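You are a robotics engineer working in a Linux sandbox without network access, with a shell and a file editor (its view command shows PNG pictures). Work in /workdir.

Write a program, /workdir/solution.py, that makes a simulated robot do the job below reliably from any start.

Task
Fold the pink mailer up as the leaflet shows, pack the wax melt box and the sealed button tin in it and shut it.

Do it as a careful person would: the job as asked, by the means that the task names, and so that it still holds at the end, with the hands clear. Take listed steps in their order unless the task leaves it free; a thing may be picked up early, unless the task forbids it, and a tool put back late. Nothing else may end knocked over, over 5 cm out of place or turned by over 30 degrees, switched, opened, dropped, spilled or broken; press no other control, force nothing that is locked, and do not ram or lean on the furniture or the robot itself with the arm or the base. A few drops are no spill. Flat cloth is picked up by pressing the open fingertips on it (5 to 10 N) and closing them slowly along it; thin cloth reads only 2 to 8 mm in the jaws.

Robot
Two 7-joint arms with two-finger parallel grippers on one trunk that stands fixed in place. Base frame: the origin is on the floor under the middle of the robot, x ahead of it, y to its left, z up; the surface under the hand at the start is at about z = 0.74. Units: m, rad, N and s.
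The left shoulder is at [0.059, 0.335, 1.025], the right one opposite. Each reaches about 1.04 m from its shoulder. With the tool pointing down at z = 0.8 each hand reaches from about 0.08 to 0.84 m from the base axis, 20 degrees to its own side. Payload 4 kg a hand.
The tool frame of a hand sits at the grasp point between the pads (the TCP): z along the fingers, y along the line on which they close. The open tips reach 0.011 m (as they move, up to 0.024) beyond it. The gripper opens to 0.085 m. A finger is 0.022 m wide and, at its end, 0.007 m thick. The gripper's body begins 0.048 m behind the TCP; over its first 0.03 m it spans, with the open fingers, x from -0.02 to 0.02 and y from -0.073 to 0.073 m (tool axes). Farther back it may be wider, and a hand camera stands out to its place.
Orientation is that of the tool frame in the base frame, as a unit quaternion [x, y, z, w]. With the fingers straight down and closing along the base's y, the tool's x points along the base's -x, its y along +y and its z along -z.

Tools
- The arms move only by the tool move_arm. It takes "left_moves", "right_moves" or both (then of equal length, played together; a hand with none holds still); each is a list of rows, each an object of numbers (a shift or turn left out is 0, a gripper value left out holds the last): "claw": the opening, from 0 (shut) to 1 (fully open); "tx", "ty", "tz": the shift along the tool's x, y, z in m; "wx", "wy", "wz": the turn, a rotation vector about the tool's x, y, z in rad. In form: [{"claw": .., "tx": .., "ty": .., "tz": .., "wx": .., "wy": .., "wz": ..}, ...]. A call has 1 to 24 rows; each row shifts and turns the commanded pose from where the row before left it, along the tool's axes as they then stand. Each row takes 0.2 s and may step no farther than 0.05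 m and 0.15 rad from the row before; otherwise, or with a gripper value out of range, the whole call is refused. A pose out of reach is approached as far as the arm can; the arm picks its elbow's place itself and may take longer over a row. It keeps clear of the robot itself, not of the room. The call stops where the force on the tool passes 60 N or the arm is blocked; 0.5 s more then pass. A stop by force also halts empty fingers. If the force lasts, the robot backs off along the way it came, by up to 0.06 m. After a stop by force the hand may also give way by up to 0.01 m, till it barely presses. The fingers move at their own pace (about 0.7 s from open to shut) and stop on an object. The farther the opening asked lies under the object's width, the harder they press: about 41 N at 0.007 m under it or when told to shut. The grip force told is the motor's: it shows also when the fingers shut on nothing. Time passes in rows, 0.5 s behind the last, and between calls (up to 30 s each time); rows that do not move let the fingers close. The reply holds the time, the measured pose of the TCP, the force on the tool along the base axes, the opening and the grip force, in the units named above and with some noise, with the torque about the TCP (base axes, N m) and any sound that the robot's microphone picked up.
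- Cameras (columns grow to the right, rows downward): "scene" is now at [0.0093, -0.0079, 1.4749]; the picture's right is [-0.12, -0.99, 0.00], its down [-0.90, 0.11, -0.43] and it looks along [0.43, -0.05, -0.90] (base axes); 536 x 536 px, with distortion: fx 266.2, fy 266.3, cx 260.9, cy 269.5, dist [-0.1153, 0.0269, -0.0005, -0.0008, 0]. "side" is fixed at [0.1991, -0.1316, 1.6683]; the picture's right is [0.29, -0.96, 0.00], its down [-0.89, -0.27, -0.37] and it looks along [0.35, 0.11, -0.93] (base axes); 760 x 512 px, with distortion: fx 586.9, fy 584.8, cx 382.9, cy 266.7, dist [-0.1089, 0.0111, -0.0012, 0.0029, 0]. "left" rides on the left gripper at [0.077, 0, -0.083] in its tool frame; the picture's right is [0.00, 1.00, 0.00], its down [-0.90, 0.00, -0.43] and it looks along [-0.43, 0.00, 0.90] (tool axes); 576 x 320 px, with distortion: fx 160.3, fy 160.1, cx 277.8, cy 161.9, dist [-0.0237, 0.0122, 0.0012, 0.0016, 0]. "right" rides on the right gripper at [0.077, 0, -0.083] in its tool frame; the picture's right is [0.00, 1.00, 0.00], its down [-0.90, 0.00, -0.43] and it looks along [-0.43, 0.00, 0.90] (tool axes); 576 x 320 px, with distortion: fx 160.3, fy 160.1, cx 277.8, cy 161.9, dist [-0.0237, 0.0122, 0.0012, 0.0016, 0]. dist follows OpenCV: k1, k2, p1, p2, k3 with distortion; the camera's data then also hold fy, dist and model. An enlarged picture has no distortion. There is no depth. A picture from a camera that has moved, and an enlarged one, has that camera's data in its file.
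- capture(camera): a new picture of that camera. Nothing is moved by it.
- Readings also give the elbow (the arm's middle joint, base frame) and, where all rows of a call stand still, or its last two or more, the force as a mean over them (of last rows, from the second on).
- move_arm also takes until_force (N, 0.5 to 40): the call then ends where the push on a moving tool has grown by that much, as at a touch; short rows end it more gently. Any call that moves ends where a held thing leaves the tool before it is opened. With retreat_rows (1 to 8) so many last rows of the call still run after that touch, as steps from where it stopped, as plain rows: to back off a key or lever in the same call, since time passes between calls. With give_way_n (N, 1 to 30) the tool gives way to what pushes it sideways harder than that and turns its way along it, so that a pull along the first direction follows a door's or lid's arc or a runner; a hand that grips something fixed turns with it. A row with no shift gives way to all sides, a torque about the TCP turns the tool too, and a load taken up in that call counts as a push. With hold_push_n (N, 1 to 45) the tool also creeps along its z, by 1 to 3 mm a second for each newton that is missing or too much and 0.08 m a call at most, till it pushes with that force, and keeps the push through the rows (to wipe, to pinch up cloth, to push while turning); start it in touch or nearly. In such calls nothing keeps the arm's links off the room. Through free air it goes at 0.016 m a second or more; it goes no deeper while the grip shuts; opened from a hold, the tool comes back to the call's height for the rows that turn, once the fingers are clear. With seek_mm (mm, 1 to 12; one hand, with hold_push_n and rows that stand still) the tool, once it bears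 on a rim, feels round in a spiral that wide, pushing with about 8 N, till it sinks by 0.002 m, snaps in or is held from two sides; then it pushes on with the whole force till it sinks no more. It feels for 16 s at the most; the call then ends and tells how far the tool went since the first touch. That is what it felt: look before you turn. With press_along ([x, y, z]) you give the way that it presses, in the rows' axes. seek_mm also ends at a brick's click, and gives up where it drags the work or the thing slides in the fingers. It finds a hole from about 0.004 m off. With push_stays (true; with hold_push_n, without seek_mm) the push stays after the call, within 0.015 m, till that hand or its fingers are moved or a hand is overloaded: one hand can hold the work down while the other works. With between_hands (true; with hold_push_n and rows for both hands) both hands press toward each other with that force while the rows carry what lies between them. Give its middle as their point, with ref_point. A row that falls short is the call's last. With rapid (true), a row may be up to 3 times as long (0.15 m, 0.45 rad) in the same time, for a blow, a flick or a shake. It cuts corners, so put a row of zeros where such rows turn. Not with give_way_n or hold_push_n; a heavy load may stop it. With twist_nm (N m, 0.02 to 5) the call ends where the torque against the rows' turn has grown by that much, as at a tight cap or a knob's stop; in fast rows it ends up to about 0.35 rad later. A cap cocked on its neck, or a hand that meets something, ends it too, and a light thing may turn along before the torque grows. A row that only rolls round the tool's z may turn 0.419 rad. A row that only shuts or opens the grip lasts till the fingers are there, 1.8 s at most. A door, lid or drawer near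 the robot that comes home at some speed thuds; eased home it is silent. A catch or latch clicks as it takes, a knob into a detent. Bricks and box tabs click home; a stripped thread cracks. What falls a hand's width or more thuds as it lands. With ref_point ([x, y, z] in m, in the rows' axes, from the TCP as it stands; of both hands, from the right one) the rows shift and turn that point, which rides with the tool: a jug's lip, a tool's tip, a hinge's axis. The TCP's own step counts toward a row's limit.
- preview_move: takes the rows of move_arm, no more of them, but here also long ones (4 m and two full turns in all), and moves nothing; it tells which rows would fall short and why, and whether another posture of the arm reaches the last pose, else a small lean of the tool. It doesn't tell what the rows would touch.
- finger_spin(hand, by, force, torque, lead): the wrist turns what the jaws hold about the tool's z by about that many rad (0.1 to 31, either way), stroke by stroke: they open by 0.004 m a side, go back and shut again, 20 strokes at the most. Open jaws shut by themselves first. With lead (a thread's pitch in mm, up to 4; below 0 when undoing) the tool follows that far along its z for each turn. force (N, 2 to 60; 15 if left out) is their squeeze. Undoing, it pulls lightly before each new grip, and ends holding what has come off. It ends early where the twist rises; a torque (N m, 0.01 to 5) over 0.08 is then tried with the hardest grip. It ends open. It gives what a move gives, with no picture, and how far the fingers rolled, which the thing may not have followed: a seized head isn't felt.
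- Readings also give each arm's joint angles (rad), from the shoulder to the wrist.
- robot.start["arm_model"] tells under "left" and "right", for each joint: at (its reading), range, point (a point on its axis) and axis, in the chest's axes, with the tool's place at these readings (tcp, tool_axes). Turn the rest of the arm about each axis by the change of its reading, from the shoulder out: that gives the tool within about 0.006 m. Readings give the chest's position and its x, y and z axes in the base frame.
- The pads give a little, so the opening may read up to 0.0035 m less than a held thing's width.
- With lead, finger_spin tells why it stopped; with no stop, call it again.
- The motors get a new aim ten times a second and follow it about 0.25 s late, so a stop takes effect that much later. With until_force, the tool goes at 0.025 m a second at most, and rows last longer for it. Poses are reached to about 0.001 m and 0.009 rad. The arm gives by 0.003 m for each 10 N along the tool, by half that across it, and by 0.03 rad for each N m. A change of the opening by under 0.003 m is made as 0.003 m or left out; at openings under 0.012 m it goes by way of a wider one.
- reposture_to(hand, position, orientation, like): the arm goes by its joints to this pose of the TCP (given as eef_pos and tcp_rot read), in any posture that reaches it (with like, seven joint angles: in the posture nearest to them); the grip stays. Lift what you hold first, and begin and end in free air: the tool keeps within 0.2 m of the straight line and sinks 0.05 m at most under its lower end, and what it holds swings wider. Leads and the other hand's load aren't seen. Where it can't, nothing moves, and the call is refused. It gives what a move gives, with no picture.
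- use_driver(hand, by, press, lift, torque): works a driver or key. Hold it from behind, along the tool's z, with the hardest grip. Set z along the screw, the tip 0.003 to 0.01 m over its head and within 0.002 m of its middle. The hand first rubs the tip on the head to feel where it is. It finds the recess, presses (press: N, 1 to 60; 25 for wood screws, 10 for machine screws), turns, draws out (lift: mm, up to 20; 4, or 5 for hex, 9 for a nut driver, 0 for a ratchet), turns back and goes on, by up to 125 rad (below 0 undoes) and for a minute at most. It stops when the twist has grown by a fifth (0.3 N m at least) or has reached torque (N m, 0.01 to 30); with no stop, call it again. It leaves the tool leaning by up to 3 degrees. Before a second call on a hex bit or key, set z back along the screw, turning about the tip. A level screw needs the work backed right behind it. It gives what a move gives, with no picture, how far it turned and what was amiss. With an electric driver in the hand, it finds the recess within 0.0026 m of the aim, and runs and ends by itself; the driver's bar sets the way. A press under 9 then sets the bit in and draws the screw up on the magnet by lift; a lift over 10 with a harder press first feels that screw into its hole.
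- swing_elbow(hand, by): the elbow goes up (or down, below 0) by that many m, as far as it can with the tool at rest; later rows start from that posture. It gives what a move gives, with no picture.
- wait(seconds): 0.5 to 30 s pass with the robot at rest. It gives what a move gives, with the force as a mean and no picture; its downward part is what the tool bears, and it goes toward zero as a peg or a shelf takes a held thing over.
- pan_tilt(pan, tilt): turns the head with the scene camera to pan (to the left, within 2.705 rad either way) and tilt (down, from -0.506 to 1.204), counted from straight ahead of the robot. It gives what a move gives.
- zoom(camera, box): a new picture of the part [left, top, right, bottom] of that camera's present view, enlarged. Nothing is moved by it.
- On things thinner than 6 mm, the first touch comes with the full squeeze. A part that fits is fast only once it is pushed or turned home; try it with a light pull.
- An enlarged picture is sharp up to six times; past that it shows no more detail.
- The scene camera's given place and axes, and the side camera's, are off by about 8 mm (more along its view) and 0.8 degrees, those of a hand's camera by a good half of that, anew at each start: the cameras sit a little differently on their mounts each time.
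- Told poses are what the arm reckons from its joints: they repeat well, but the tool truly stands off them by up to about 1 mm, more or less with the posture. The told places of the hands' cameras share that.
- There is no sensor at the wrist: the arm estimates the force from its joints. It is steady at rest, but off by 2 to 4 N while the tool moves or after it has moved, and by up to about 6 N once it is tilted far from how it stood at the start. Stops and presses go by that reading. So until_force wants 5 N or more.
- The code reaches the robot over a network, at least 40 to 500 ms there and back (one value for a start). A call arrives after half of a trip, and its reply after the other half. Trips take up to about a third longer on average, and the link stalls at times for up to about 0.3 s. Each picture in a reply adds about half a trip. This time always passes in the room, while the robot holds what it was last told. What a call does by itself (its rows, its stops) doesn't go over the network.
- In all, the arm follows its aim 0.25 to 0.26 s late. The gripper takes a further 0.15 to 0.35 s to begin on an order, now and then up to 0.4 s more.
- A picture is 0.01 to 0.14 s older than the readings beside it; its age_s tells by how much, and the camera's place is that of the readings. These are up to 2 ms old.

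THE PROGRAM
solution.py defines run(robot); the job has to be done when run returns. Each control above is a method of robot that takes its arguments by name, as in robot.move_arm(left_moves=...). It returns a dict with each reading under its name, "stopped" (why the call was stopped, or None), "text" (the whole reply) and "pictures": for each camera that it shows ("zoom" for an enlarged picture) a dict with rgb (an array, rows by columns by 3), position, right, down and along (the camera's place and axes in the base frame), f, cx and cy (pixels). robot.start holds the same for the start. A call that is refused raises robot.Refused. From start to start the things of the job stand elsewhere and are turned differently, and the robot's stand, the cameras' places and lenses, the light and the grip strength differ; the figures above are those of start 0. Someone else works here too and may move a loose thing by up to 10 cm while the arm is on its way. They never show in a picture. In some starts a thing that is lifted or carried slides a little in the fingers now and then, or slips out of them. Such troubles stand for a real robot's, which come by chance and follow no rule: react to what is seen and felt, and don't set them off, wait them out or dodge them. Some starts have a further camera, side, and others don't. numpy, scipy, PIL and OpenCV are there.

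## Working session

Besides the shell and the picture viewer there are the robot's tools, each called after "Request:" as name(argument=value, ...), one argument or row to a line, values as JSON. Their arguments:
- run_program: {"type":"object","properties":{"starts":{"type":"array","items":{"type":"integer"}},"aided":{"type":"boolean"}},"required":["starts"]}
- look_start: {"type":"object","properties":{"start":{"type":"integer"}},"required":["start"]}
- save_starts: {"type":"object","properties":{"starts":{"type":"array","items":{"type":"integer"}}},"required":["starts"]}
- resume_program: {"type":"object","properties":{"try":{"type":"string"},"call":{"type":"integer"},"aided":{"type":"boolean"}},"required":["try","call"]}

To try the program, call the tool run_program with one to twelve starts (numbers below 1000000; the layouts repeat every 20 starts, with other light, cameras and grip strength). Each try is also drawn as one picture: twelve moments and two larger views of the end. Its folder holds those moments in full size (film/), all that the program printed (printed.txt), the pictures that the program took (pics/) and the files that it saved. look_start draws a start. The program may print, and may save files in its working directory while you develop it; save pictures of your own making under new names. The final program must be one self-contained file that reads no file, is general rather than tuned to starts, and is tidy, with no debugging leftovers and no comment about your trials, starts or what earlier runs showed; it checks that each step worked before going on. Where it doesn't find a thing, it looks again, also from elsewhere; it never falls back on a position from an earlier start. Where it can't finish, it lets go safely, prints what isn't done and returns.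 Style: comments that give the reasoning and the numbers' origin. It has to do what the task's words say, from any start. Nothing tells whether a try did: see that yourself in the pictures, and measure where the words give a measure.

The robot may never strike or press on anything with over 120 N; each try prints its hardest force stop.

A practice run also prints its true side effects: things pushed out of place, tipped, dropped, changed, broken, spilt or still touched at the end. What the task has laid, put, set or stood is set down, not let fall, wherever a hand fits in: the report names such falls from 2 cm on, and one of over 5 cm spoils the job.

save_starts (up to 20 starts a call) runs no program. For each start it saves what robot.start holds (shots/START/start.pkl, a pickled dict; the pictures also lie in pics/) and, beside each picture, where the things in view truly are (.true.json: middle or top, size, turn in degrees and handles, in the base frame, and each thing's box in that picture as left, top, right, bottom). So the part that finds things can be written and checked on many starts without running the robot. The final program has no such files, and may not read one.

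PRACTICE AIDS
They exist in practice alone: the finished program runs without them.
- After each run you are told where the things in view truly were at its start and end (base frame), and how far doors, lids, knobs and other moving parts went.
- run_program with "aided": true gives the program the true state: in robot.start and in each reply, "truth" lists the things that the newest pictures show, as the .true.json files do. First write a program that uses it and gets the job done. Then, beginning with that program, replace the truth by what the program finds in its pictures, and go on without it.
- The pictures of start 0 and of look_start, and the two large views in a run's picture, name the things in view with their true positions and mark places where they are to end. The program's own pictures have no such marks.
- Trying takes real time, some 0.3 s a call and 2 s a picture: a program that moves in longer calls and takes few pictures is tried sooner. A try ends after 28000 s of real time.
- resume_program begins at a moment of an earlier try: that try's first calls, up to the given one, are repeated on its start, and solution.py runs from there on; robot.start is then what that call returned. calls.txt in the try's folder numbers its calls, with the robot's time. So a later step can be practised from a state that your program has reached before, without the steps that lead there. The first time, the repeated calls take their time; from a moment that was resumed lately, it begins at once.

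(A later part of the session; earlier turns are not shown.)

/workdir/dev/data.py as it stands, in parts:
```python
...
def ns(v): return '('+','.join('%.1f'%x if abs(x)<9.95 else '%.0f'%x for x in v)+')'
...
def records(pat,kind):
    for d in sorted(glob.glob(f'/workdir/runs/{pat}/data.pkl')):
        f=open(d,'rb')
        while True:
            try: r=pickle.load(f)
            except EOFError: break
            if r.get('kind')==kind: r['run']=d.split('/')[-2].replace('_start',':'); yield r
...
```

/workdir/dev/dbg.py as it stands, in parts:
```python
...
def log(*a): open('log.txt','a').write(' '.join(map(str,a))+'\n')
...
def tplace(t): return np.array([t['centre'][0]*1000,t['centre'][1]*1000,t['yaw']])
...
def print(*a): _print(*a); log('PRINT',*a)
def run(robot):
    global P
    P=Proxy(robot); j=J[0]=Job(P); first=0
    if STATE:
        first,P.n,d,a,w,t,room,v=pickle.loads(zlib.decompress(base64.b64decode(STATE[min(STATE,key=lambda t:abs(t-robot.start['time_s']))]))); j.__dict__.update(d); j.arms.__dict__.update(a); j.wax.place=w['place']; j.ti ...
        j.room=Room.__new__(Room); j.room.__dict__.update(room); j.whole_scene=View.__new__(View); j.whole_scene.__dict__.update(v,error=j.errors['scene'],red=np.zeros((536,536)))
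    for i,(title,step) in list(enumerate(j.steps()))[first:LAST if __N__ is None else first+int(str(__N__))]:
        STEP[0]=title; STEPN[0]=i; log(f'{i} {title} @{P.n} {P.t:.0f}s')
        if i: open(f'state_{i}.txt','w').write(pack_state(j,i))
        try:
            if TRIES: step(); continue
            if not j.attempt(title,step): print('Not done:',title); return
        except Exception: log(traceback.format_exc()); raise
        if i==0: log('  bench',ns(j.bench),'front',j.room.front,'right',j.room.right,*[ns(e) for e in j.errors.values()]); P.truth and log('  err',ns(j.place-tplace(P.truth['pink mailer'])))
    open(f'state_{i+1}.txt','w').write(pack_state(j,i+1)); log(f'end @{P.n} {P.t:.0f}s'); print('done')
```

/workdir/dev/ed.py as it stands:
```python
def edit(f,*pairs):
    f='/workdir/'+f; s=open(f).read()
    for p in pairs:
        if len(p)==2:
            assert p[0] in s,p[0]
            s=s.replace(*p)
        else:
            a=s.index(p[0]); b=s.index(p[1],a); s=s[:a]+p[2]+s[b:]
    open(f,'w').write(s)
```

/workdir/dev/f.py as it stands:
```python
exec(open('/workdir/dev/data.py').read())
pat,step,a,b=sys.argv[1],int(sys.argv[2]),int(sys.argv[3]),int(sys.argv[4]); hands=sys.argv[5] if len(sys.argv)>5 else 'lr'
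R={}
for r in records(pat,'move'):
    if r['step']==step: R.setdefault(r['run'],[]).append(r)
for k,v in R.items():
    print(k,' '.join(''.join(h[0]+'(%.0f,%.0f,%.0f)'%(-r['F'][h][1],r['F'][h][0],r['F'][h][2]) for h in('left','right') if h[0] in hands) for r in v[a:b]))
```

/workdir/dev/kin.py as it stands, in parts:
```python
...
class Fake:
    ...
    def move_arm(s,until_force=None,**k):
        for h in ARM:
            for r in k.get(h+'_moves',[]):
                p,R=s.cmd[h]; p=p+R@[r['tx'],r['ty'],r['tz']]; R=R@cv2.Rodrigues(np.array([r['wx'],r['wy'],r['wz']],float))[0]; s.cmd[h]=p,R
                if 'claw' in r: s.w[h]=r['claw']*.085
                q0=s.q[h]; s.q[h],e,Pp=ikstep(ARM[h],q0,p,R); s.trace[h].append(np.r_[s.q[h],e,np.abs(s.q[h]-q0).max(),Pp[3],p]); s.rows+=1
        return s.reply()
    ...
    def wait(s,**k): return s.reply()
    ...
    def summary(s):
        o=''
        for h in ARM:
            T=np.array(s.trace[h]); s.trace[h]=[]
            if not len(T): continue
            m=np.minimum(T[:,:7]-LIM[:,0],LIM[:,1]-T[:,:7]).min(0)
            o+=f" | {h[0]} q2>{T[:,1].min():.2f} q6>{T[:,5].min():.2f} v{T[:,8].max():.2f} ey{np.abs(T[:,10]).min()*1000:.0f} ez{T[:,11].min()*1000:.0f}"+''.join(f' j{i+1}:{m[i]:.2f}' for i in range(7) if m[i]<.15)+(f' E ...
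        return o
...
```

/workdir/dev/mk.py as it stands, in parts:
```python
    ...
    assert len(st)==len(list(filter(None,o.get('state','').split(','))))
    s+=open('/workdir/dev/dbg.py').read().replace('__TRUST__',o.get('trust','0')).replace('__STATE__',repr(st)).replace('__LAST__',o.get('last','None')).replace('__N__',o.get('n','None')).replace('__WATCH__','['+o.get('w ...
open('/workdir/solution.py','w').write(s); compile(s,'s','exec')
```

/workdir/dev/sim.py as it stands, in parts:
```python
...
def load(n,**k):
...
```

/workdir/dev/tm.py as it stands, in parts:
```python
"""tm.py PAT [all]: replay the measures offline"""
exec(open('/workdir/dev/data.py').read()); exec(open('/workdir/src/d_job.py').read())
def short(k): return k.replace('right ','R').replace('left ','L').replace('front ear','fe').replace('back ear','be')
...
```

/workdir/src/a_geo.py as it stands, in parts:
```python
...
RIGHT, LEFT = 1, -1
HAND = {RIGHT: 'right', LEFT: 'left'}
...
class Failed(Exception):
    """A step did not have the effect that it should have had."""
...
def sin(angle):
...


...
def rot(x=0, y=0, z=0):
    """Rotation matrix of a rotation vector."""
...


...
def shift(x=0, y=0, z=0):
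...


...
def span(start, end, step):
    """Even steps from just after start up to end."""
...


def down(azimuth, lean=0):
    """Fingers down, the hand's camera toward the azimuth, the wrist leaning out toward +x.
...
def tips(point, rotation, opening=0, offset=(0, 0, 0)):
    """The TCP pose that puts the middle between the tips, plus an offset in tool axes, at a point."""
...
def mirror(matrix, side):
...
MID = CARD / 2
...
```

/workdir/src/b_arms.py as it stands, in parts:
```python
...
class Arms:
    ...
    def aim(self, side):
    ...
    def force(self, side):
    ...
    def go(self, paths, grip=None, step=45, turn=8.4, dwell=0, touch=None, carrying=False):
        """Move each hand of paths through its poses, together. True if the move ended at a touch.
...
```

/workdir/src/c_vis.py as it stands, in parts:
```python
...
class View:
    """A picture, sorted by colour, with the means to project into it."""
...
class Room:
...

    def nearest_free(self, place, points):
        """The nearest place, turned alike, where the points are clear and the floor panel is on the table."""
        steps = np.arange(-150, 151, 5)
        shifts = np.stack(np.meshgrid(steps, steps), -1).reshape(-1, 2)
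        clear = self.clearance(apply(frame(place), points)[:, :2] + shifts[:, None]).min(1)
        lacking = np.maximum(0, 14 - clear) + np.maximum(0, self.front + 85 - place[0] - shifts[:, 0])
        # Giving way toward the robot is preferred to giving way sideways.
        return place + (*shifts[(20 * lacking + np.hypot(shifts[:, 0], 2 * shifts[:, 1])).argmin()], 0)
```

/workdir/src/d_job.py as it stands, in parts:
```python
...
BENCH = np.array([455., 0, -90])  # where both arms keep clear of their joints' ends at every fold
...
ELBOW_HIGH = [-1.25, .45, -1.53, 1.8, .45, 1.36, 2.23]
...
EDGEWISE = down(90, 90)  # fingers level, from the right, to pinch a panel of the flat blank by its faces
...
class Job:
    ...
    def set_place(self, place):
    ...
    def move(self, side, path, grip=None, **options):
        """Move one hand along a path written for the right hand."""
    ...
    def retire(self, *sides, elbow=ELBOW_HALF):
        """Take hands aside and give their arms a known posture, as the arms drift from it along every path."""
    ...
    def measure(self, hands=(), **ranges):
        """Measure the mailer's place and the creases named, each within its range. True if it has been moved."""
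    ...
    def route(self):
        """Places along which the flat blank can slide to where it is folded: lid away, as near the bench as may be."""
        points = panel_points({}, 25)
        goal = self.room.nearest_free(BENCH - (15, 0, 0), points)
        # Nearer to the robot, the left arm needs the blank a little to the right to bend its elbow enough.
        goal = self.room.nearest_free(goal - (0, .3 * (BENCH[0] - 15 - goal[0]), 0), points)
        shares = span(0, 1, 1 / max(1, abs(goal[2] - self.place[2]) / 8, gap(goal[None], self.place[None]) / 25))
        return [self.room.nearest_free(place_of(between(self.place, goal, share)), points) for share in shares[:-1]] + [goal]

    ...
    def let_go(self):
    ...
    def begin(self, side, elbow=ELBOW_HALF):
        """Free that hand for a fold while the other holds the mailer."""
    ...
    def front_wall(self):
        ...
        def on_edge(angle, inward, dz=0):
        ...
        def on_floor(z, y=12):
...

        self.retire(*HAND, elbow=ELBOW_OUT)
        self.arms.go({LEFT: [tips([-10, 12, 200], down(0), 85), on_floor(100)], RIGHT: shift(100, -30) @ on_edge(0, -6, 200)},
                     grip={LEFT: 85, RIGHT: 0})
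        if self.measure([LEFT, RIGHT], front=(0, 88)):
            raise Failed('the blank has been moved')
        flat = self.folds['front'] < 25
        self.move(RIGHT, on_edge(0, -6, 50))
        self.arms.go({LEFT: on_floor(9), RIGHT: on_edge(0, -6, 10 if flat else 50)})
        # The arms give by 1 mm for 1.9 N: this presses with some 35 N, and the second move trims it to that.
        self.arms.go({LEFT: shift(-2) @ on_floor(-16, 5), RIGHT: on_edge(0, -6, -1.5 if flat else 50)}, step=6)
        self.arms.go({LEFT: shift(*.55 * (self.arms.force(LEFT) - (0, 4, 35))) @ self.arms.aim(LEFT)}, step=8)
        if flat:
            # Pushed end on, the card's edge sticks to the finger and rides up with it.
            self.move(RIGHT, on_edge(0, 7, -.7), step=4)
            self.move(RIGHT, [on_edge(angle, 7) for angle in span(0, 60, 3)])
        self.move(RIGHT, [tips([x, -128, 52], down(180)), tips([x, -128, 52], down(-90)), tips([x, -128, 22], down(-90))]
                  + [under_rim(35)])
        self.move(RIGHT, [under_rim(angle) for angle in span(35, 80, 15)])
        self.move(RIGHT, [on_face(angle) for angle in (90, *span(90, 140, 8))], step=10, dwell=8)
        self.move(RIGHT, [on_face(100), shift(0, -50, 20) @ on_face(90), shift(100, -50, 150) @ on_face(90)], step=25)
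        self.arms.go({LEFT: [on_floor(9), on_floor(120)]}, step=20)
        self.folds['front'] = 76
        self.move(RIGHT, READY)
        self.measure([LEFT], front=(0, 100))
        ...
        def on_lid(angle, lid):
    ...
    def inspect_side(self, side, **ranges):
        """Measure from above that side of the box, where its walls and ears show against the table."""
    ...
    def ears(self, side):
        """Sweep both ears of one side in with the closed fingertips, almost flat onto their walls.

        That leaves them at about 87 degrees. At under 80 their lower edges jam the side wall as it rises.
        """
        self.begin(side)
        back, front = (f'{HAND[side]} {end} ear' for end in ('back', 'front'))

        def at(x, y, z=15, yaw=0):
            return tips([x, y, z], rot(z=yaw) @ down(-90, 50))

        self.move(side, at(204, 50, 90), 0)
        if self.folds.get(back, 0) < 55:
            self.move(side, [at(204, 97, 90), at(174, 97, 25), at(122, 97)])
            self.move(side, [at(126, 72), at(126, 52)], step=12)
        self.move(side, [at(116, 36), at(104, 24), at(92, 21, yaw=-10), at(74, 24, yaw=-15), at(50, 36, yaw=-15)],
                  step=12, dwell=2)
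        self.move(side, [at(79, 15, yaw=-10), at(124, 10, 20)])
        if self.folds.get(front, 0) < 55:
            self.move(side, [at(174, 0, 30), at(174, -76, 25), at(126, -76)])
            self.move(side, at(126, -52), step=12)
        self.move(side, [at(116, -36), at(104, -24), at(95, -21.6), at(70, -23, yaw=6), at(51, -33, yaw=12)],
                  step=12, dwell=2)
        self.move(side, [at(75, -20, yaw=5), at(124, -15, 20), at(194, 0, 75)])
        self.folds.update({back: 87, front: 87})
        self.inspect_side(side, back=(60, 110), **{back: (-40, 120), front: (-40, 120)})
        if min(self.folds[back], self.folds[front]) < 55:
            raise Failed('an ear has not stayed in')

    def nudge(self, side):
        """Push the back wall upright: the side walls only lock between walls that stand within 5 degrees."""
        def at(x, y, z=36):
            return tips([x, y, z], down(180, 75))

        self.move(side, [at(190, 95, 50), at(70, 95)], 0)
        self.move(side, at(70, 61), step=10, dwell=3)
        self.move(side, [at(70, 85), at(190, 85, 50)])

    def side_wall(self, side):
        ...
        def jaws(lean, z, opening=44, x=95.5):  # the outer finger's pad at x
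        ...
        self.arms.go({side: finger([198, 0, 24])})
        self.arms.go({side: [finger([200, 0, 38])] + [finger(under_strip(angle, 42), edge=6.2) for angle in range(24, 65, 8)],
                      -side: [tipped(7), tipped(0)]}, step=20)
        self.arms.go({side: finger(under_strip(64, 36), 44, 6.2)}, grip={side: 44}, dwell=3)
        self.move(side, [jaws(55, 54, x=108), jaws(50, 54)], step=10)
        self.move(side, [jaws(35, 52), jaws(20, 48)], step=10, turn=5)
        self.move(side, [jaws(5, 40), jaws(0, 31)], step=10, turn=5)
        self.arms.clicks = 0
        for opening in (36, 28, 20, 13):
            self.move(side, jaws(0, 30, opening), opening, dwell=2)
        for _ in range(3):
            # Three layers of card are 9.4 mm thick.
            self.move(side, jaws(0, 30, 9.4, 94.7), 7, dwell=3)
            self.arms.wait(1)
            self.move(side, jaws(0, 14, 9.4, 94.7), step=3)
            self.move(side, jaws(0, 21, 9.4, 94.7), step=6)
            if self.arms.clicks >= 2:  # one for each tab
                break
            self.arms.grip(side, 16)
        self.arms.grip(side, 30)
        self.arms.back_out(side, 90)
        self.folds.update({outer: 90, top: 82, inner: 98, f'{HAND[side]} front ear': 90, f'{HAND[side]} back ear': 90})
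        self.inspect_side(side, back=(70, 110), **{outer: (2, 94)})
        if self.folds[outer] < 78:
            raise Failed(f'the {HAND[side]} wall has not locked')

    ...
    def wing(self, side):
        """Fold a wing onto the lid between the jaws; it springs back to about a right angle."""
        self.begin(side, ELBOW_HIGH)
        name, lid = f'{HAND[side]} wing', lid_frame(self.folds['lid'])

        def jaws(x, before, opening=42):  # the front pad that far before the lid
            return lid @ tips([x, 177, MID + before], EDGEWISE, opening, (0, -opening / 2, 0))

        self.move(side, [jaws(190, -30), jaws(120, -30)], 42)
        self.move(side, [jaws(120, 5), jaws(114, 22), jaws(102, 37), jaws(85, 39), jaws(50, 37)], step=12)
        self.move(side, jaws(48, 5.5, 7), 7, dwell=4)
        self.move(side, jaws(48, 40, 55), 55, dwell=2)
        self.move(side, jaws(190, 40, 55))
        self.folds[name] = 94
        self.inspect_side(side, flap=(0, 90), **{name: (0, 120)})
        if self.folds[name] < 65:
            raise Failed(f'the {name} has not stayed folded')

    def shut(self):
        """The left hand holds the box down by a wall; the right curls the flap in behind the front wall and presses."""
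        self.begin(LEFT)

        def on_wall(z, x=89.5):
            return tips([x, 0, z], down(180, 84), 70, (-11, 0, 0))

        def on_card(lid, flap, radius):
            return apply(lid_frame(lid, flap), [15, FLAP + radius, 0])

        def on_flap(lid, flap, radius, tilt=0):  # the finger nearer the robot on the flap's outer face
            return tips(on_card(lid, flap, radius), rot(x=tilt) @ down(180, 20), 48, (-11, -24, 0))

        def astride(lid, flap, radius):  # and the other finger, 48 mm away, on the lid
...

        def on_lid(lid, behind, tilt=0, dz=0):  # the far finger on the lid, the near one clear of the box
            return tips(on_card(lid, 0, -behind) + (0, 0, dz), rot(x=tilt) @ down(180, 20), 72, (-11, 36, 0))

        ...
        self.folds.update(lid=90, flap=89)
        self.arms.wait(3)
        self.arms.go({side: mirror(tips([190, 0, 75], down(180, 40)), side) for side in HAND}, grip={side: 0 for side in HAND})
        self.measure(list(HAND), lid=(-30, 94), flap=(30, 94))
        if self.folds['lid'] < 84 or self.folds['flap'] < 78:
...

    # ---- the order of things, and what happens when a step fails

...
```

```bash
cd /workdir; grep -h bench runs/043*/log.txt | cut -c1-44 | sort | uniq -c; for s in 1 2 3 5 6 7 8 9 10 12 13; do echo "$s: $(sed -n '/^4 /,/^8 /p' runs/043_start$s/log.txt | grep -v '^[0-9] ' | grep -v nudge | sed 's/M([^)]*) //; s/heard: //; s/stopped in.*left the tool.*/LEFT/; s/^ *[0-9]*>\? //; s/click/c/g' | tr '\n' '|' | tr -s ' ' | cut -c1-420)"; done; python3 dev/f.py "043*" 7 -12 -3 r
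```

```text
      1   bench (455,0.0,-90) front 216 right -320 (
      1   bench (455,0.0,-90) front 220 right -220 (
      1   bench (455,0.0,-90) front 220 right -268 (
      1   bench (455,0.0,-90) front 220 right -316 (
      1   bench (455,0.0,-90) front 220 right -368 (
      2   bench (455,0.0,-90) front 220 right -416 (
      1   bench (455,0.0,-90) front 268 right -316 (
      1   bench (455,0.0,-90) front 268 right -364 (
      1   bench (455,0.0,-90) front 316 right -268 (
      1   bench (455,0.0,-90) front 316 right -316 (
      1   bench (455,0.0,-90) front 316 right -416 (
1: err(0.7,-1.2,-0.6) back=82/81 Rbe=104/91 Rfe=87/88 |err(-0.0,0.4,-0.3) back=80/80 Lbe=96/90 Lfe=87/87 [Rbe 91] |c, c|err(-0.0,-0.2,-0.0) back=88/88 Louter=91/90 [Rbe 91] lid-29 |c, c|err(0.3,-3.2,-0.6) back=89/88? Router=91/90 |
2: err(1.1,0.2,-0.4) back=81/80 Rbe=94/88 Rfe=86/88 |err(0.5,1.1,-0.4) back=81/81 Lbe=93/87 Lfe=89/89 |c, c|err(0.8,0.6,-0.2) back=88/88 Louter=90/90 lid-29 |c, c|err(0.1,-0.0,-0.3) back=90/88? Router=90/90 |
3: err(-0.1,-1.2,-0.3) back=81/80 Rbe=95/89 Rfe=87/86 |err(-0.0,0.2,-0.5) back=80/80 Lbe=99/88 Lfe=85/88 |LEFT|c, c|err(0.1,-0.2,-0.4) back=88/88 Louter=90/90 lid-29 |c, c|err(-0.5,-2.5,0.0) back=89/88? Router=91/90 |
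5: err(0.2,-1.3,-0.4) back=78/78 Rbe=94/88 Rfe=88/87 |err(0.2,0.3,-0.2) back=78/78 Lbe=97/90 Lfe=86/88 |c, c|err(0.1,0.6,0.1) back=88/88 Louter=91/90 lid-26 |c, c|err(-0.3,-1.5,-0.3) back=90/88? Router=90/90 |
6: err(0.3,-0.6,-0.2) back=82/81 Rbe=92/88 Rfe=87/88 |err(1.2,0.3,-0.1) back=80/80 Lbe=93/88 Lfe=87/87 |c, c|err(0.9,-0.3,0.5) back=88/88 Louter=90/90 |c, c|err(0.4,-2.2,0.1) back=90/88? Router=91/90 |
7: err(0.8,-0.2,-0.5) back=82/81 Rbe=94/90 Rfe=87/89 |err(0.4,1.5,-0.8) back=81/81 Lbe=99/89 Lfe=86/89 |c, c|err(0.4,1.0,-0.0) back=88/88 Louter=91/90 lid-28 |c, c|err(0.1,-1.9,-0.2) back=89/88? Router=91/90 |
8: err(-0.4,0.0,-0.1) back=81/80 Rbe=94/88 Rfe=86/88 |err(-0.4,1.5,-0.2) back=80/79 Lbe=92/90 Lfe=89/88 |c, c|err(-0.6,0.6,0.0) back=89/88 Louter=90/90 lid-27 |err(-0.4,-1.1,0.2) back=89/88? Router=91/90 [Rtop 70] |
9: err(-0.6,-0.3,-0.5) back=81/81 Rbe=94/88 Rfe=88/87 |err(-0.7,0.9,0.1) back=85/84 Lbe=-40/-39 Lfe=88/90 |PRINT fold the left ears: an ear has not stayed in|withdraw |err(-1.2,1.2,-0.5) [front 75] lid-30 |err(-1.5,1.4,-0.6) back=81/80 Lbe=91/86 Lfe=86/94 |c, c|err(-1.4,1.5,-0.4) back=87/88 Louter=91/90 lid-30 |LEFT|c, c|err(-1.3,-1.3,-0.6) back=89/88? Router=91/90 |
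10: err(0.4,0.3,-0.7) back=78/77 Rbe=92/86 Rfe=90/89 [Lbe -21] |err(-0.7,0.6,0.2) back=79/78 Lbe=92/86 Lfe=86/89 |c, c|err(-0.3,0.9,0.0) back=90/88 Louter=90/90 lid-25 |c, c|err(-0.3,-0.2,-0.2) back=91/88? Router=90/90 |
12: err(1.5,-0.2,-1.0) back=81/80 Rbe=94/88 Rfe=90/87 |err(0.2,0.8,-0.3) back=80/80 Lbe=94/87 Lfe=85/88 |c, c|err(1.1,1.3,-0.5) back=88/88 Louter=91/90 lid-28 |c, c|err(0.7,-1.2,-1.1) back=90/88? Router=90/90 |
13: err(1.1,-0.8,-0.2) back=79/78 Rbe=92/87 Rfe=91/88 |err(0.4,0.3,-0.3) back=79/79 Lbe=91/87 Lfe=90/88 |c, c|err(0.2,0.8,-0.1) back=89/88 Louter=91/90 lid-27 |c, c|err(1.1,-0.7,-0.3) back=90/88? Router=90/90 |
043:1 r(1,-0,4) r(-3,2,3) r(-1,3,2) r(0,2,1) r(-3,3,-0) r(-5,2,2) r(-6,2,2) r(-0,0,15) r(1,3,3)
043:10 r(-4,-3,18) r(0,1,0) r(-2,-0,1) r(3,-6,33) r(-0,-4,19) r(-0,-1,1) r(-2,-1,2) r(1,-4,20) r(-1,0,5)
043:12 r(-2,-3,15) r(-3,0,-0) r(-3,0,0) r(1,-2,23) r(-1,-0,10) r(-0,0,-0) r(-0,0,-0) r(1,0,6) r(1,1,-4)
043:13 r(1,-1,1) r(-0,-2,5) r(-2,-1,2) r(-3,-1,1) r(-5,-1,1) r(-7,-2,1) r(-3,-1,4) r(0,-1,14) r(-2,0,-1)
043:2 r(-5,-0,0) r(-7,-1,-0) r(-7,-0,0) r(-2,-6,31) r(-3,-4,19) r(1,-1,-2) r(-1,-2,2) r(-1,-2,12) r(-2,-0,-2)
043:3 r(-0,0,-0) r(-3,-1,1) r(-5,-0,1) r(1,-7,32) r(-1,-4,18) r(1,-1,2) r(1,-1,3) r(5,-5,25) r(2,-2,11)
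043:5 r(-4,-5,14) r(-0,-2,0) r(-4,0,-0) r(-0,-4,23) r(-3,-1,9) r(-1,0,1) r(-3,0,0) r(-1,-1,5) r(-1,0,-2)
043:6 r(-4,-4,20) r(-0,1,0) r(-4,1,2) r(2,-5,32) r(-0,-2,18) r(1,1,0) r(-3,1,3) r(-0,0,10) r(-1,2,1)
043:7 r(-3,-2,14) r(-3,1,0) r(-5,1,0) r(0,-4,27) r(-2,-1,12) r(-3,1,1) r(-3,2,-1) r(-1,0,14) r(-1,2,3)
043:8 r(-4,0,1) r(-6,0,3) r(0,-6,33) r(-2,-4,19) r(-3,-1,0) r(-5,-0,1) r(2,-5,26) r(-0,-2,12) r(-0,-1,1)
043:9 r(0,1,-2) r(-3,-1,-0) r(-4,-0,-1) r(3,-7,32) r(-0,-4,18) r(-0,0,1) r(-2,0,4) r(2,-1,18) r(0,2,3)
```

```bash
cd /workdir; python3 - <<'EOF'
import cv2,glob,numpy as np
fs=sorted(glob.glob('runs/043_start3/film/*.png')); print([f.split('/')[-1] for f in fs])
ims=[cv2.resize(cv2.imread(f)[120:330,0:260],None,fx=1.2,fy=1.2) for f in fs]
cv2.imwrite('dev/v.png',np.vstack([np.hstack(ims[i:i+4]) for i in (0,4,8)]))
EOF
grep -E "^[0-9]+ " runs/043_start3/log.txt | tr '\n' ';'
```

```text
['00_0s.png', '01_38s.png', '02_64s.png', '03_102s.png', '04_148s.png', '05_195s.png', '06_276s.png', '07_345s.png', '08_476s.png', '09_666s.png', '10_744s.png', '11_848s.png']
0 find the mailer and the items @0 0s;1 lay the blank out @23 58s;2 fold the front wall @53 99s;3 fold the back wall @132 259s;4 fold the right ears @162 329s;5 fold the left ears @176 360s;6 lock the left wall @198 417s;7 lock the right wall @230 476s;8 pack the wax melt box @266 549s;9 pack the button tin @317 642s;10 crease the flap @338 670s;11 fold the right wing @357 707s;12 fold the left wing @367 733s;13 shut the lid @386 785s;
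```

View /workdir/dev/v.png

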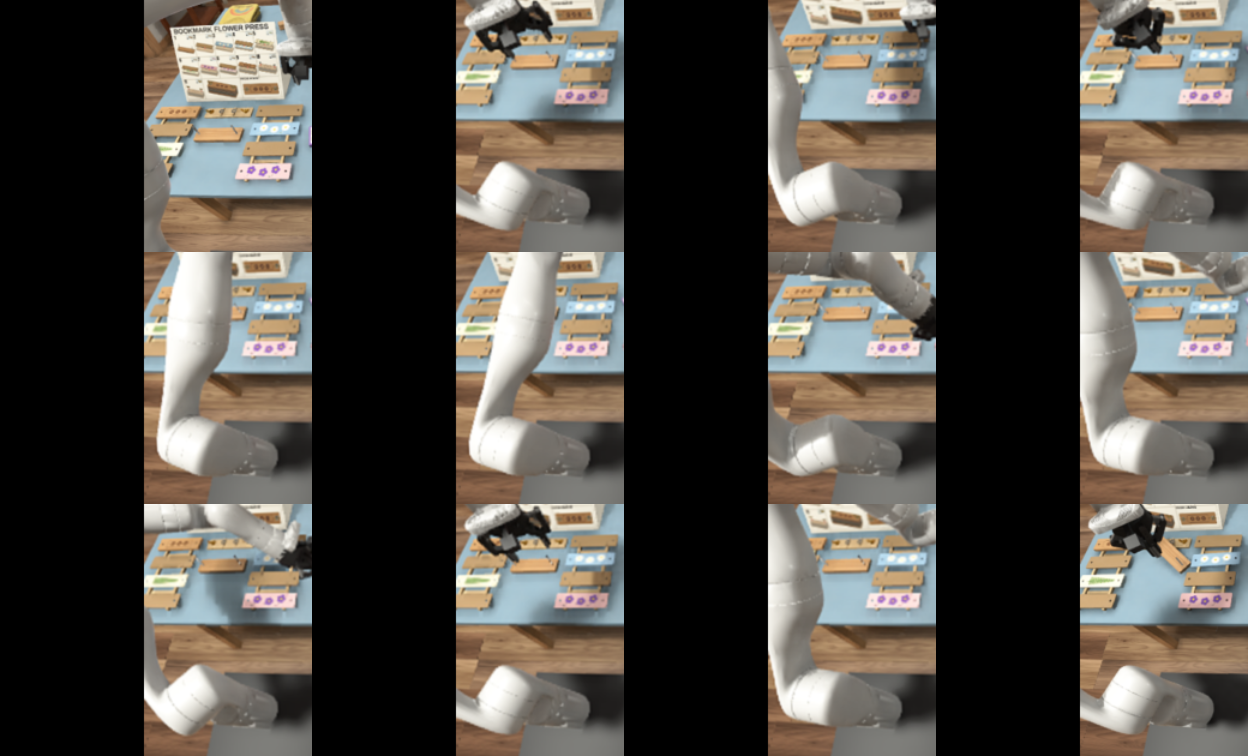

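```bash
cd /workdir; python3 - <<'EOF'
exec(open('/workdir/dev/data.py').read()); sys.path.insert(0,'dev'); from ik import Arm
A=Arm('left')
for r in records('043_start3','move'):
    if r['step']>=12 and 'left_moves' in r['args']:
        p,R,ax,P=A.fk(np.array(r['q1']['left'])); print(r['call'],'tcp',ns(p*1000),'wrist',ns(P[5]*1000),'axis6',ns(ax[5]),'elbow',ns(P[3]*1000),'F',ns(r['F']['left']))
import json
seen={}
for s in range(20):
    for f in glob.glob(f'/workdir/shots/{s}/pics/*.true.json'):
        t=json.load(open(f)); t=t if isinstance(t,list) else t['things']
        for x in t:
            if 'mailer' not in x['name'] and 'centre' in x: seen.setdefault(x['name'],[]).append([*x['centre'],*x.get('size',[0,0,0])])
for k,v in seen.items():
    v=np.array(v)*1000; print(k,'x',ns([v[:,0].min(),v[:,0].max()]),'y',ns([v[:,1].min(),v[:,1].max()]),'z',v[0,2],'size',ns(v[0,3:]))
EOF
ls runs/043_start3/pics | tail -12 | tr '\n' ' '
```

```text
373 tcp (401,31,792) wrist (401,162,1072) axis6 (0.1,0.9,-0.4) elbow (332,303,1345) F (-0.1,-0.1,-1.0)
374 tcp (401,57,847) wrist (400,188,1127) axis6 (0.1,0.9,-0.4) elbow (280,325,1384) F (0.2,-0.7,-2.1)
375 tcp (400,170,921) wrist (399,326,1188) axis6 (-0.2,0.8,-0.5) elbow (197,409,1415) F (-0.8,0.2,-4.1)
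376 tcp (384,381,1035) wrist (382,537,1302) axis6 (-0.5,0.7,-0.4) elbow (118,423,1431) F (1.7,-2.3,-1.4)
379 tcp (579,141,836) wrist (577,451,836) axis6 (-0.5,-0.0,-0.8) elbow (353,627,969) F (-0.3,-2.3,0.8)
380 tcp (519,71,868) wrist (517,381,867) axis6 (-0.6,-0.0,-0.8) elbow (353,627,972) F (0.1,1.5,0.1)
381 tcp (531,72,861) wrist (530,381,860) axis6 (-0.6,-0.0,-0.8) elbow (359,621,969) F (-0.2,-0.9,0.8)
382 tcp (522,67,866) wrist (520,377,866) axis6 (-0.6,-0.0,-0.8) elbow (356,624,971) F (0.3,-0.9,1.1)
383 tcp (521,208,865) wrist (519,518,865) axis6 (-0.5,-0.0,-0.8) elbow (288,683,1000) F (2.0,-1.2,1.0)
384 tcp (454,174,835) wrist (451,375,1070) axis6 (0.1,0.8,-0.6) elbow (305,566,1273) F (1.6,-0.8,-1.4)
387 tcp (385,380,1035) wrist (382,580,1270) axis6 (-0.2,0.7,-0.6) elbow (79,590,1356) F (0.1,-0.3,-2.2)
389 tcp (452,106,827) wrist (454,414,858) axis6 (-0.1,0.1,-1.0) elbow (274,669,896) F (-0.1,0.2,-0.4)
390 tcp (453,105,820) wrist (455,414,844) axis6 (-0.1,0.1,-1.0) elbow (270,665,881) F (2.3,-0.6,29)
404 tcp (453,206,925) wrist (455,514,958) axis6 (-0.0,0.1,-1.0) elbow (216,718,976) F (-0.5,-0.9,-0.6)
406 tcp (453,208,834) wrist (456,408,1070) axis6 (0.3,0.7,-0.6) elbow (286,627,1220) F (1.1,0.2,-1.2)
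410 tcp (384,380,1036) wrist (385,579,1272) axis6 (0.2,0.8,-0.6) elbow (81,660,1286) F (1.9,-0.1,-0.3)
wax melt box x (443,720) y (145,369) z 748.0 size (78,36,17)
sealed button tin x (482,749) y (-386,-136) z 748.0 size (48,48,17)
blue daisy blotter x (462,562) y (362,562) z 754.0 size (176,54,3.0)
brass v letter x (540,640) y (-577,-477) z 754.0 size (19,24,21)
corrugated card layer x (429,645) y (362,562) z 754.0 size (176,54,4.0)
ribbed drying rack x (471,521) y (362,462) z 746.0 size (114,312,12)
pink viola blotter x (346,396) y (362,462) z 754.0 size (176,54,3.0)
brass k letter x (640,640) y (-527,-527) z 754.0 size (21,24,21)
brass diamond ornament x (606,606) y (-527,-527) z 754.0 size (14,24,21)
415_right.json 415_right.png 435_zoom.json 435_zoom.png 436_left.json 436_left.png 458_zoom.json 458_zoom.png 459_right.json 459_right.png 460_left.json 460_left.png 
```

```bash
cd /workdir; python3 - <<'EOF'
exec(open('/workdir/dev/data.py').read())
import re
for step,h in((6,'left'),(7,'right')):
  R={}
  for r in records('04[13]*','move'):
    if r['step']==step: R.setdefault(r['run'],[]).append(r)
  for k,v in R.items():
    L=open('/workdir/runs/'+k.replace(':','_start')+'/log.txt').read(); cl=[int(x) for x in re.findall(r'(\d+)> heard: click',L)]
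    i0=[i for i,r in enumerate(v) if abs(r['args'].get(h+'_moves',[{}])[0].get('claw',0)-13/85)<1e-3][0]
    sg=1 if h=='right' else -1
    print(h[0],k,' '.join('%s[%.1f %.0f,%.0f,%.0f]'%('C'*(r['call'] in cl),r['w'][h]*1000,-sg*r['F'][h][1],r['F'][h][0],r['F'][h][2]) for r in v[i0:-3]))
EOF
```

```text
l 043:1 [20.4 -3,1,0] [18.9 -3,2,2] [17.8 3,-4,34] [17.0 1,-2,22] [15.5 0,1,1] [11.8 -0,1,4] C[9.6 2,1,10] [9.6 2,2,-2]
l 043:10 [17.6 -3,-0,1] [9.5 -2,-0,2] C[9.5 1,-1,20] [9.5 -2,2,5]
l 043:12 [20.3 -5,1,-1] [19.6 -5,1,-0] [19.6 1,-5,32] [19.6 -2,-3,17] [18.7 -4,1,-0] [16.0 -5,0,2] [15.1 0,-3,23] [14.4 -2,-0,9] [16.0 -1,-0,1] [10.4 -0,-0,1] C[9.5 2,-0,10] [9.5 1,1,-0]
l 043:13 [19.5 -5,-1,3] [9.2 -1,-0,6] C[9.6 2,-1,14] [9.6 1,1,2]
l 043:2 [20.4 -3,0,4] [19.6 -4,-0,3] C[9.5 1,-2,11] [9.5 0,2,-0]
l 043:3 [19.9 -1,2,-1] [19.6 -2,3,1] [18.7 -1,1,1] [18.0 3,-4,32] [17.5 3,-2,19] C[16.3 0,-1,-2] [9.6 2,-1,-2] [9.6 5,-2,14] [9.6 3,1,-1]
l 043:5 [19.1 -2,-1,-1] [17.9 -3,-0,-1] [17.9 3,-6,31] [17.5 0,-4,16] [16.8 -0,-0,-2] [11.3 2,1,-1] [11.3 5,0,12] [10.1 3,2,-1] [16.0 2,0,-2] [9.7 4,-0,-1] C[9.7 5,-2,8] [9.7 5,-1,-2]
l 043:6 [21.1 -5,-1,-0] [19.9 -5,-1,1] [19.6 0,-7,32] [19.2 -3,-4,17] [17.5 -1,-0,1] [13.9 -3,0,2] [14.4 -1,-2,22] [13.7 -2,-0,8] [16.3 -0,-1,0] [9.6 -1,0,1] C[9.6 -0,1,8] [9.6 -0,1,-1]
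l 043:7 [20.9 -6,-3,0] [20.3 -8,-3,0] [20.9 -3,-9,29] [20.3 -5,-5,16] [19.1 -2,-2,2] [16.8 -6,-2,-1] [15.9 -1,-5,24] [15.1 -3,-4,10] [15.9 -1,-2,1] [9.3 -4,-2,1] C[9.6 -2,-5,12] [9.6 -3,-2,0]
l 043:8 [20.2 -5,1,1] [17.6 -5,0,1] [16.9 2,-4,25] [15.5 -1,-2,9] [15.5 1,0,-0] C[9.7 -2,1,-0] [9.7 -2,2,9] [9.7 -2,2,0]
l 043:9 [18.9 -7,-0,1] [16.5 -6,-0,1] C[9.7 0,-6,34] [9.7 -2,-3,19]
r 043:1 [20.4 -5,2,2] [18.5 -6,2,2] C[9.6 -0,0,15] [9.6 1,3,3]
r 043:10 [21.3 -5,0,1] [20.7 -6,0,2] [20.4 -1,-5,31] [20.4 -4,-3,18] [18.8 0,1,0] [17.9 -2,-0,1] [16.8 3,-6,33] [16.5 -0,-4,19] [16.0 -0,-1,1] [9.2 -2,-1,2] C[9.5 1,-4,20] [9.5 -1,0,5]
r 043:12 [20.9 -4,0,-0] [20.9 -5,0,-1] [20.9 2,-5,29] [20.9 -2,-3,15] [20.0 -3,0,-0] [16.7 -3,0,0] [16.7 1,-2,23] [16.0 -1,-0,10] [15.7 -0,0,-0] [11.2 -0,0,-0] C[9.5 1,0,6] [9.5 1,1,-4]
r 043:13 [20.1 -7,-2,1] [9.6 -3,-1,4] C[9.6 0,-1,14] [9.6 -2,0,-1]
r 043:2 [20.4 -7,-1,-0] [19.9 -7,-0,0] [19.6 -2,-6,31] [19.6 -3,-4,19] [16.0 1,-1,-2] [9.2 -1,-2,2] C[9.5 -1,-2,12] [9.5 -2,-0,-2]
r 043:3 [19.9 -3,-1,1] [19.6 -5,-0,1] [19.2 1,-7,32] [19.2 -1,-4,18] [17.5 1,-1,2] [9.2 1,-1,3] C[9.6 5,-5,25] [9.6 2,-2,11]
r 043:5 [21.1 -7,-0,-2] [20.3 -7,0,0] [20.3 -1,-7,27] [20.3 -4,-5,14] [18.7 -0,-2,0] [15.6 -4,0,-0] [14.8 -0,-4,23] [14.0 -3,-1,9] [16.4 -1,0,1] [10.5 -3,0,0] C[9.7 -1,-1,5] [9.7 -1,0,-2]
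r 043:6 [20.8 -6,-0,1] [20.8 -7,-0,1] [20.4 -2,-6,32] [20.4 -4,-4,20] [18.7 -0,1,0] [17.3 -4,1,2] [16.8 2,-5,32] [16.8 -0,-2,18] [16.1 1,1,0] [10.8 -3,1,3] C[9.6 -0,0,10] [9.6 -1,2,1]
r 043:7 [20.9 -5,2,0] [20.9 -5,1,0] [20.9 1,-4,29] [20.9 -3,-2,14] [20.3 -3,1,0] [18.8 -5,1,0] [18.0 0,-4,27] [18.0 -2,-1,12] [18.0 -3,1,1] [14.5 -3,2,-1] C[9.6 -1,0,14] [9.6 -1,2,3]
r 043:8 [20.2 -5,-1,2] [19.4 -6,0,3] [19.1 -0,-5,34] [19.1 -2,-3,20] [18.4 -4,0,1] [17.6 -6,0,3] [16.6 0,-6,33] [16.6 -2,-4,19] [16.6 -3,-1,0] [15.1 -5,-0,1] [15.1 2,-5,26] [14.4 -0,-2,12] [15.8 -0,-1,1]
r 043:9 [20.5 -3,-1,-0] [20.5 -4,-0,-1] [20.0 3,-7,32] [20.0 -0,-4,18] [18.4 -0,0,1] [15.1 -2,0,4] C[9.7 2,-1,18] [9.7 0,2,3]
```

```bash
cd /workdir; python3 - <<'EOF'
exec(open('/workdir/dev/ed.py').read())
edit('src/c_vis.py',
("    def nearest_free(self, place, points):\n        \"\"\"The nearest place, turned alike, where the points are clear and the floor panel is on the table.\"\"\"",
 "    def nearest_free(self, place, points, margin=85):\n        \"\"\"The nearest place, turned alike and at least margin behind the table's edge, where the points are clear.\"\"\""),
("self.front + 85 - place[0]","self.front + margin - place[0]"))
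edit('src/d_job.py',
("        goal = self.room.nearest_free(BENCH - (15, 0, 0), points)\n","        margin = 155  # the finger that lifts the front wall stands on the table before it\n        goal = self.room.nearest_free(BENCH - (15, 0, 0), points, margin)\n"),
("- goal[0]), 0), points)","- goal[0]), 0), points, margin)"),
(".3 * (BENCH[0] - 15 - goal[0])",".3 * max(0, BENCH[0] - 15 - goal[0])"),
("        self.arms.go({LEFT: on_floor(9), RIGHT: on_edge(0, -6, 10 if flat else 50)})","        self.move(RIGHT, [tips([x, -128, 52], down(180))",
"""        self.arms.go({LEFT: on_floor(9)})
        # The arms give by 1 mm for 1.9 N: this presses with some 35 N, and the second move trims it to that.
        self.arms.go({LEFT: shift(-2) @ on_floor(-16, 5)}, step=6)
        self.arms.go({LEFT: shift(*.55 * (self.arms.force(LEFT) - (0, 4, 35))) @ self.arms.aim(LEFT)}, step=8)
        for push in (12, 14, 16, 18) if flat else ():
            # Pushed end on with some 12 N, the card's edge sticks to the finger and rides up with it.
            self.move(RIGHT, on_edge(0, -6, 10))
            self.move(RIGHT, on_edge(0, -6, -1.5), step=6)
            idle = self.arms.force(RIGHT)[1]
            self.move(RIGHT, on_edge(0, 7, -1), step=4)
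            inward = 7 + np.clip(.6 * (push + self.arms.force(RIGHT)[1] - idle), 0, 8)
            self.move(RIGHT, [on_edge(0, inward, -1)] * 3 + [on_edge(angle, inward) for angle in span(0, 60, 3)])
            if idle - self.arms.force(RIGHT)[1] > 5:
                break
            self.move(RIGHT, on_edge(0, -6, 50))
"""),
("[at(204, 97, 90), at(174, 97, 25), at(122, 97)])\n            self.move(side, [at(126, 72), at(126, 52)], step=12)","[at(204, 103, 90), at(174, 103, 25), at(112, 103)])\n            self.move(side, [at(116, 82), at(124, 64), at(126, 52)], step=12)"),
("[at(190, 95, 50), at(70, 95)]","[at(190, 95, 72), at(70, 95)]"),
("at(190, 85, 50)]","at(190, 85, 72)]"),
("        for opening in (36, 28, 20, 13):","        self.arms.grip(side, 30)\n",
"""        self.move(side, jaws(0, 30, 36), 36, dwell=2)
        for _ in range(4):
            # The tabs scrape over the floor and wedge there unless the strip can rise by 2.5 mm. With the hand
            # leaning inward on the wall's top edge, the inner finger rises by that much as it closes.
            for lean, opening in ((-14, 36), (-14, 29), (-14, 23), (-14, 17), (-7, 12)):
                self.move(side, jaws(lean, 30, opening, 94.7 - 36 * sin(lean)), opening, dwell=2)
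            self.move(side, jaws(0, 30, 9.4, 94.7), 7, dwell=3)  # three layers of card are 9.4 mm thick
            self.move(side, jaws(0, 14, 9.4, 94.7), step=3)
            self.move(side, jaws(0, 21, 9.4, 94.7), step=6)
            clicked = self.arms.clicks >= 2  # one for each tab
            if clicked:
                break
            self.arms.grip(side, 24)
"""),
("        if self.folds[outer] < 78:","        if self.folds[outer] < 78 or not clicked:"),
("""        def jaws(x, before, opening=42):  # the front pad that far before the lid
            return lid @ tips([x, 177, MID + before], EDGEWISE, opening,""","""        def jaws(x, before, opening=42):  # the front pad that far before the lid, the wrist well above the table
            return lid @ tips([x, 177, MID + before], rot(z=15) @ EDGEWISE, opening,"""),
("self.inspect_side(side, flap=(0, 90), **{name: (0, 120)})","self.inspect_side(side, **{name: (0, 120)})"),
("""        self.begin(LEFT)

        def on_wall""","""        self.retire(LEFT, elbow=ELBOW_HIGH)
        if not self.holder and self.is_shut():
            return

        def on_wall"""),
("down(180, 84), 70","down(180, 75), 70"),
("        def on_lid(lid, behind, tilt=0, dz=0):","    # ---- the order of things",
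'''        def on_lid(lid, behind, tilt=0, dz=0):  # the far finger on the lid, the near one before the flap
            return tips(on_card(lid, 0, -behind) + (0, 0, dz), rot(x=tilt) @ down(180, 20), 48, (-11, 24, 0))

        self.move(LEFT, [on_wall(140, 190), on_wall(90), on_wall(74)], 70)
        self.move(LEFT, on_wall(52), step=5)  # 15 mm under the wall's top: about 30 N
        self.let_go()
        lid, flap = self.folds['lid'], min(self.folds['flap'], 70)
        start = on_flap(lid, flap - 20, 30)
        self.move(RIGHT, [shift(160, -100, 50) @ start, shift(160, 0, 40) @ start, shift(0, 10, 30) @ start, start], 48)
        self.move(RIGHT, [on_flap(*values) for values in np.linspace((lid, flap, 30), (max(lid, 34), 72, 33), 12)])
        self.move(RIGHT, [astride(*values) for values in np.linspace((max(lid, 38), 74, 34), (47, 122, 37), 10)])
        # At 68 degrees the flap's end is 18 mm down behind the front wall. The lid must not rise again from there,
        # so the jaws stay as they are, and the hand slides forward off the flap while it presses on.
        self.move(RIGHT, [astride(lid, 122, 37) for lid in span(47, 68, 3)]
                  + [on_lid(*values) for values in ((72, 47, 12), (76, 41, 6), (81, 35, 2), (86, 31), (90, 30))])
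        self.move(RIGHT, on_lid(90, 30, dz=-8), step=4)  # about 10 N
        self.move(RIGHT, [on_lid(90, 30, dz=10), on_lid(90, 30, dz=100)], step=15)
        self.move(LEFT, [on_wall(92), on_wall(172, 190)])
        self.arms.wait(3)
        if not self.is_shut():
            raise Failed('the lid has not stayed shut')

    def is_shut(self):
        """Look at the lid from both sides. One whose flap has missed the slot springs back to 47 degrees."""
        self.arms.go({side: mirror(tips([200, 0, 100], down(180, 50)), side) for side in HAND},
                     grip={side: 0 for side in HAND})
        self.folds.update(lid=47, flap=60)
        self.measure(list(HAND), lid=(-30, 94), flap=(50, 94))
        self.retire(*HAND, elbow=ELBOW_HIGH)
        return self.folds['lid'] > 84 and self.folds['flap'] > 78

'''))
edit('dev/dbg.py',("LAST if __N__ is None else first+int(str(__N__))","LAST if NS is None else first+NS"),("TRIES = ","NS = __N__\nTRIES = "))
edit('dev/kin.py',("Pp[3],p]","Pp[3],p,Pp[5]]"),("""+''.join(f' j{i+1}""","""+f" low{min([t[2] for t in np.concatenate([T[:,15:18]*a+T[:,9:12]*(1-a) for a in (0,.25,.5,.75,1)]) if abs(t[1])>.44 and t[0]>.3]+[2])*1000:.0f}"+''.join(f' j{i+1}"""))
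EOF
python3 dev/kin.py "
Job.is_shut=lambda s:True
_n=Arms.note
r,j=make([473,0,-90]); play(r,j,[2,3,4,5,6,7,10,11,12,13])"
cat dev/tm.py; cat > /tmp/t.py <<'EOF'
exec(open('/workdir/dev/data.py').read()); exec(open('/workdir/src/d_job.py').read())
for r in records('04[135]*','measure'):
    if r['step']=='shut the lid' and 'lid' in r['ranges']:
        V=[View(*a) for a in r['views']]; j=Job.__new__(Job); j.arms=type('A',(),{})(); j.holder=None; j.set_place(r['before'][0]); j.folds={**r['before'][1],'lid':47,'flap':60}
        j.scene_view=lambda:V[0]; j.hand_view=lambda s:V[1 if s==1 else 2]
        try: j.measure([1,-1],lid=(-30,94),flap=(50,94))
        except Failed as e: print(e)
        print(r['run'],ns([j.folds['lid'],j.folds['flap']]),ns(j.place-tplace(r['truth']['pink mailer'])))
EOF
python3 /tmp/t.py
```

```text
 2  | l q2>0.87 q6>1.30 v0.17 ey262 ez1159 low1288 | r q2>0.58 q6>0.84 v0.17 ey264 ez1215 low1246 
 3  | l q2>0.31 q6>-0.66 v0.17 ey263 ez1249 low1257 j4:0.08 | r q2>0.43 q6>0.50 v0.16 ey418 ez869 low832 
 4  | r q2>0.80 q6>0.39 v0.31 ey600 ez966 low966 
 5  | l q2>0.25 q6>0.25 v0.31 ey294 ez966 low966 | r q2>0.42 q6>0.24 v0.25 ey296 ez1239 low1134 
 6  | l q2>0.77 q6>0.60 v0.14 ey295 ez922 low877 | r q2>0.70 q6>0.12 v0.25 ey293 ez1292 low2000 
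 7  | l q2>0.42 q6>0.12 v0.25 ey293 ez1208 low1126 | r q2>0.25 q6>0.25 v0.14 ey293 ez921 low939 
10  | l q2>0.70 q6>0.25 v0.00 ey293 ez1348 low2000 | r q2>0.47 q6>0.49 v0.14 ey506 ez874 low874 j7:0.13 
11  | r q2>0.48 q6>0.49 v0.14 ey512 ez963 low912 
12  | l q2>0.25 q6>0.25 v0.14 ey293 ez1055 low913 | r q2>0.42 q6>0.24 v0.25 ey296 ez1291 low1147 
13  | l q2>0.47 q6>0.47 v0.13 ey512 ez1011 low918 | r q2>0.25 q6>-0.15 v0.71 ey185 ez1288 low1264 
"""tm.py PAT [all]: replay the measures offline"""
exec(open('/workdir/dev/data.py').read()); exec(open('/workdir/src/d_job.py').read())
def short(k): return k.replace('right ','R').replace('left ','L').replace('front ear','fe').replace('back ear','be')
last=None
for r in records(sys.argv[1],'measure'):
    if not r['ranges'] and len(sys.argv)<3: continue
    j=Job.__new__(Job); j.arms=type('A',(),{})(); j.place,j.folds=r['before'][0].copy(),dict(r['before'][1]); j.holder=r['holder']; vs=[View(*a) for a in r['views']]; it=iter(vs[1:])
    j.scene_view=lambda:vs[0]; j.hand_view=lambda s:next(it); t0=time.time(); e=''
    try: j.measure([0]*(len(vs)-1),**r['ranges'])
    except Failed as x: e=x
    T=r['truth']; d=j.place-tplace(T['pink mailer']); d[2]=wrap(d[2])
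    if r['run']!=last: last=r['run']; print('\n'+last,end=' ')
    print(r['call'],ns(d),*[f"{short(k)}={j.folds[k]:.0f}/{T[k]['now']:.0f}"+'?'*(k not in r['fresh']) for k in r['ranges'] if k in T],e,end='; ')
041:0 (38,58) (0.2,-1.6,-0.4)
043:1 (38,58) (-2.3,-1.1,0.1)
043:10 (47,63) (-1.3,0.3,0.2)
043:12 (38,58) (-0.6,0.8,-0.2)
043:13 (48,61) (-0.4,0.1,-0.2)
043:2 (49,60) (-1.3,-0.3,-0.2)
043:3 (37,58) (-2.9,-1.0,0.2)
043:5 (51,58) (-1.4,0.2,0.1)
043:6 (38,58) (-1.8,-1.2,0.2)
043:7 (37,58) (-2.3,-0.2,-0.1)
043:8 (51,50) (79,-24,17)
043:9 (50,58) (-3.3,0.1,0.2)
045:10 (37,58) (-1.5,0.8,-0.1)
```

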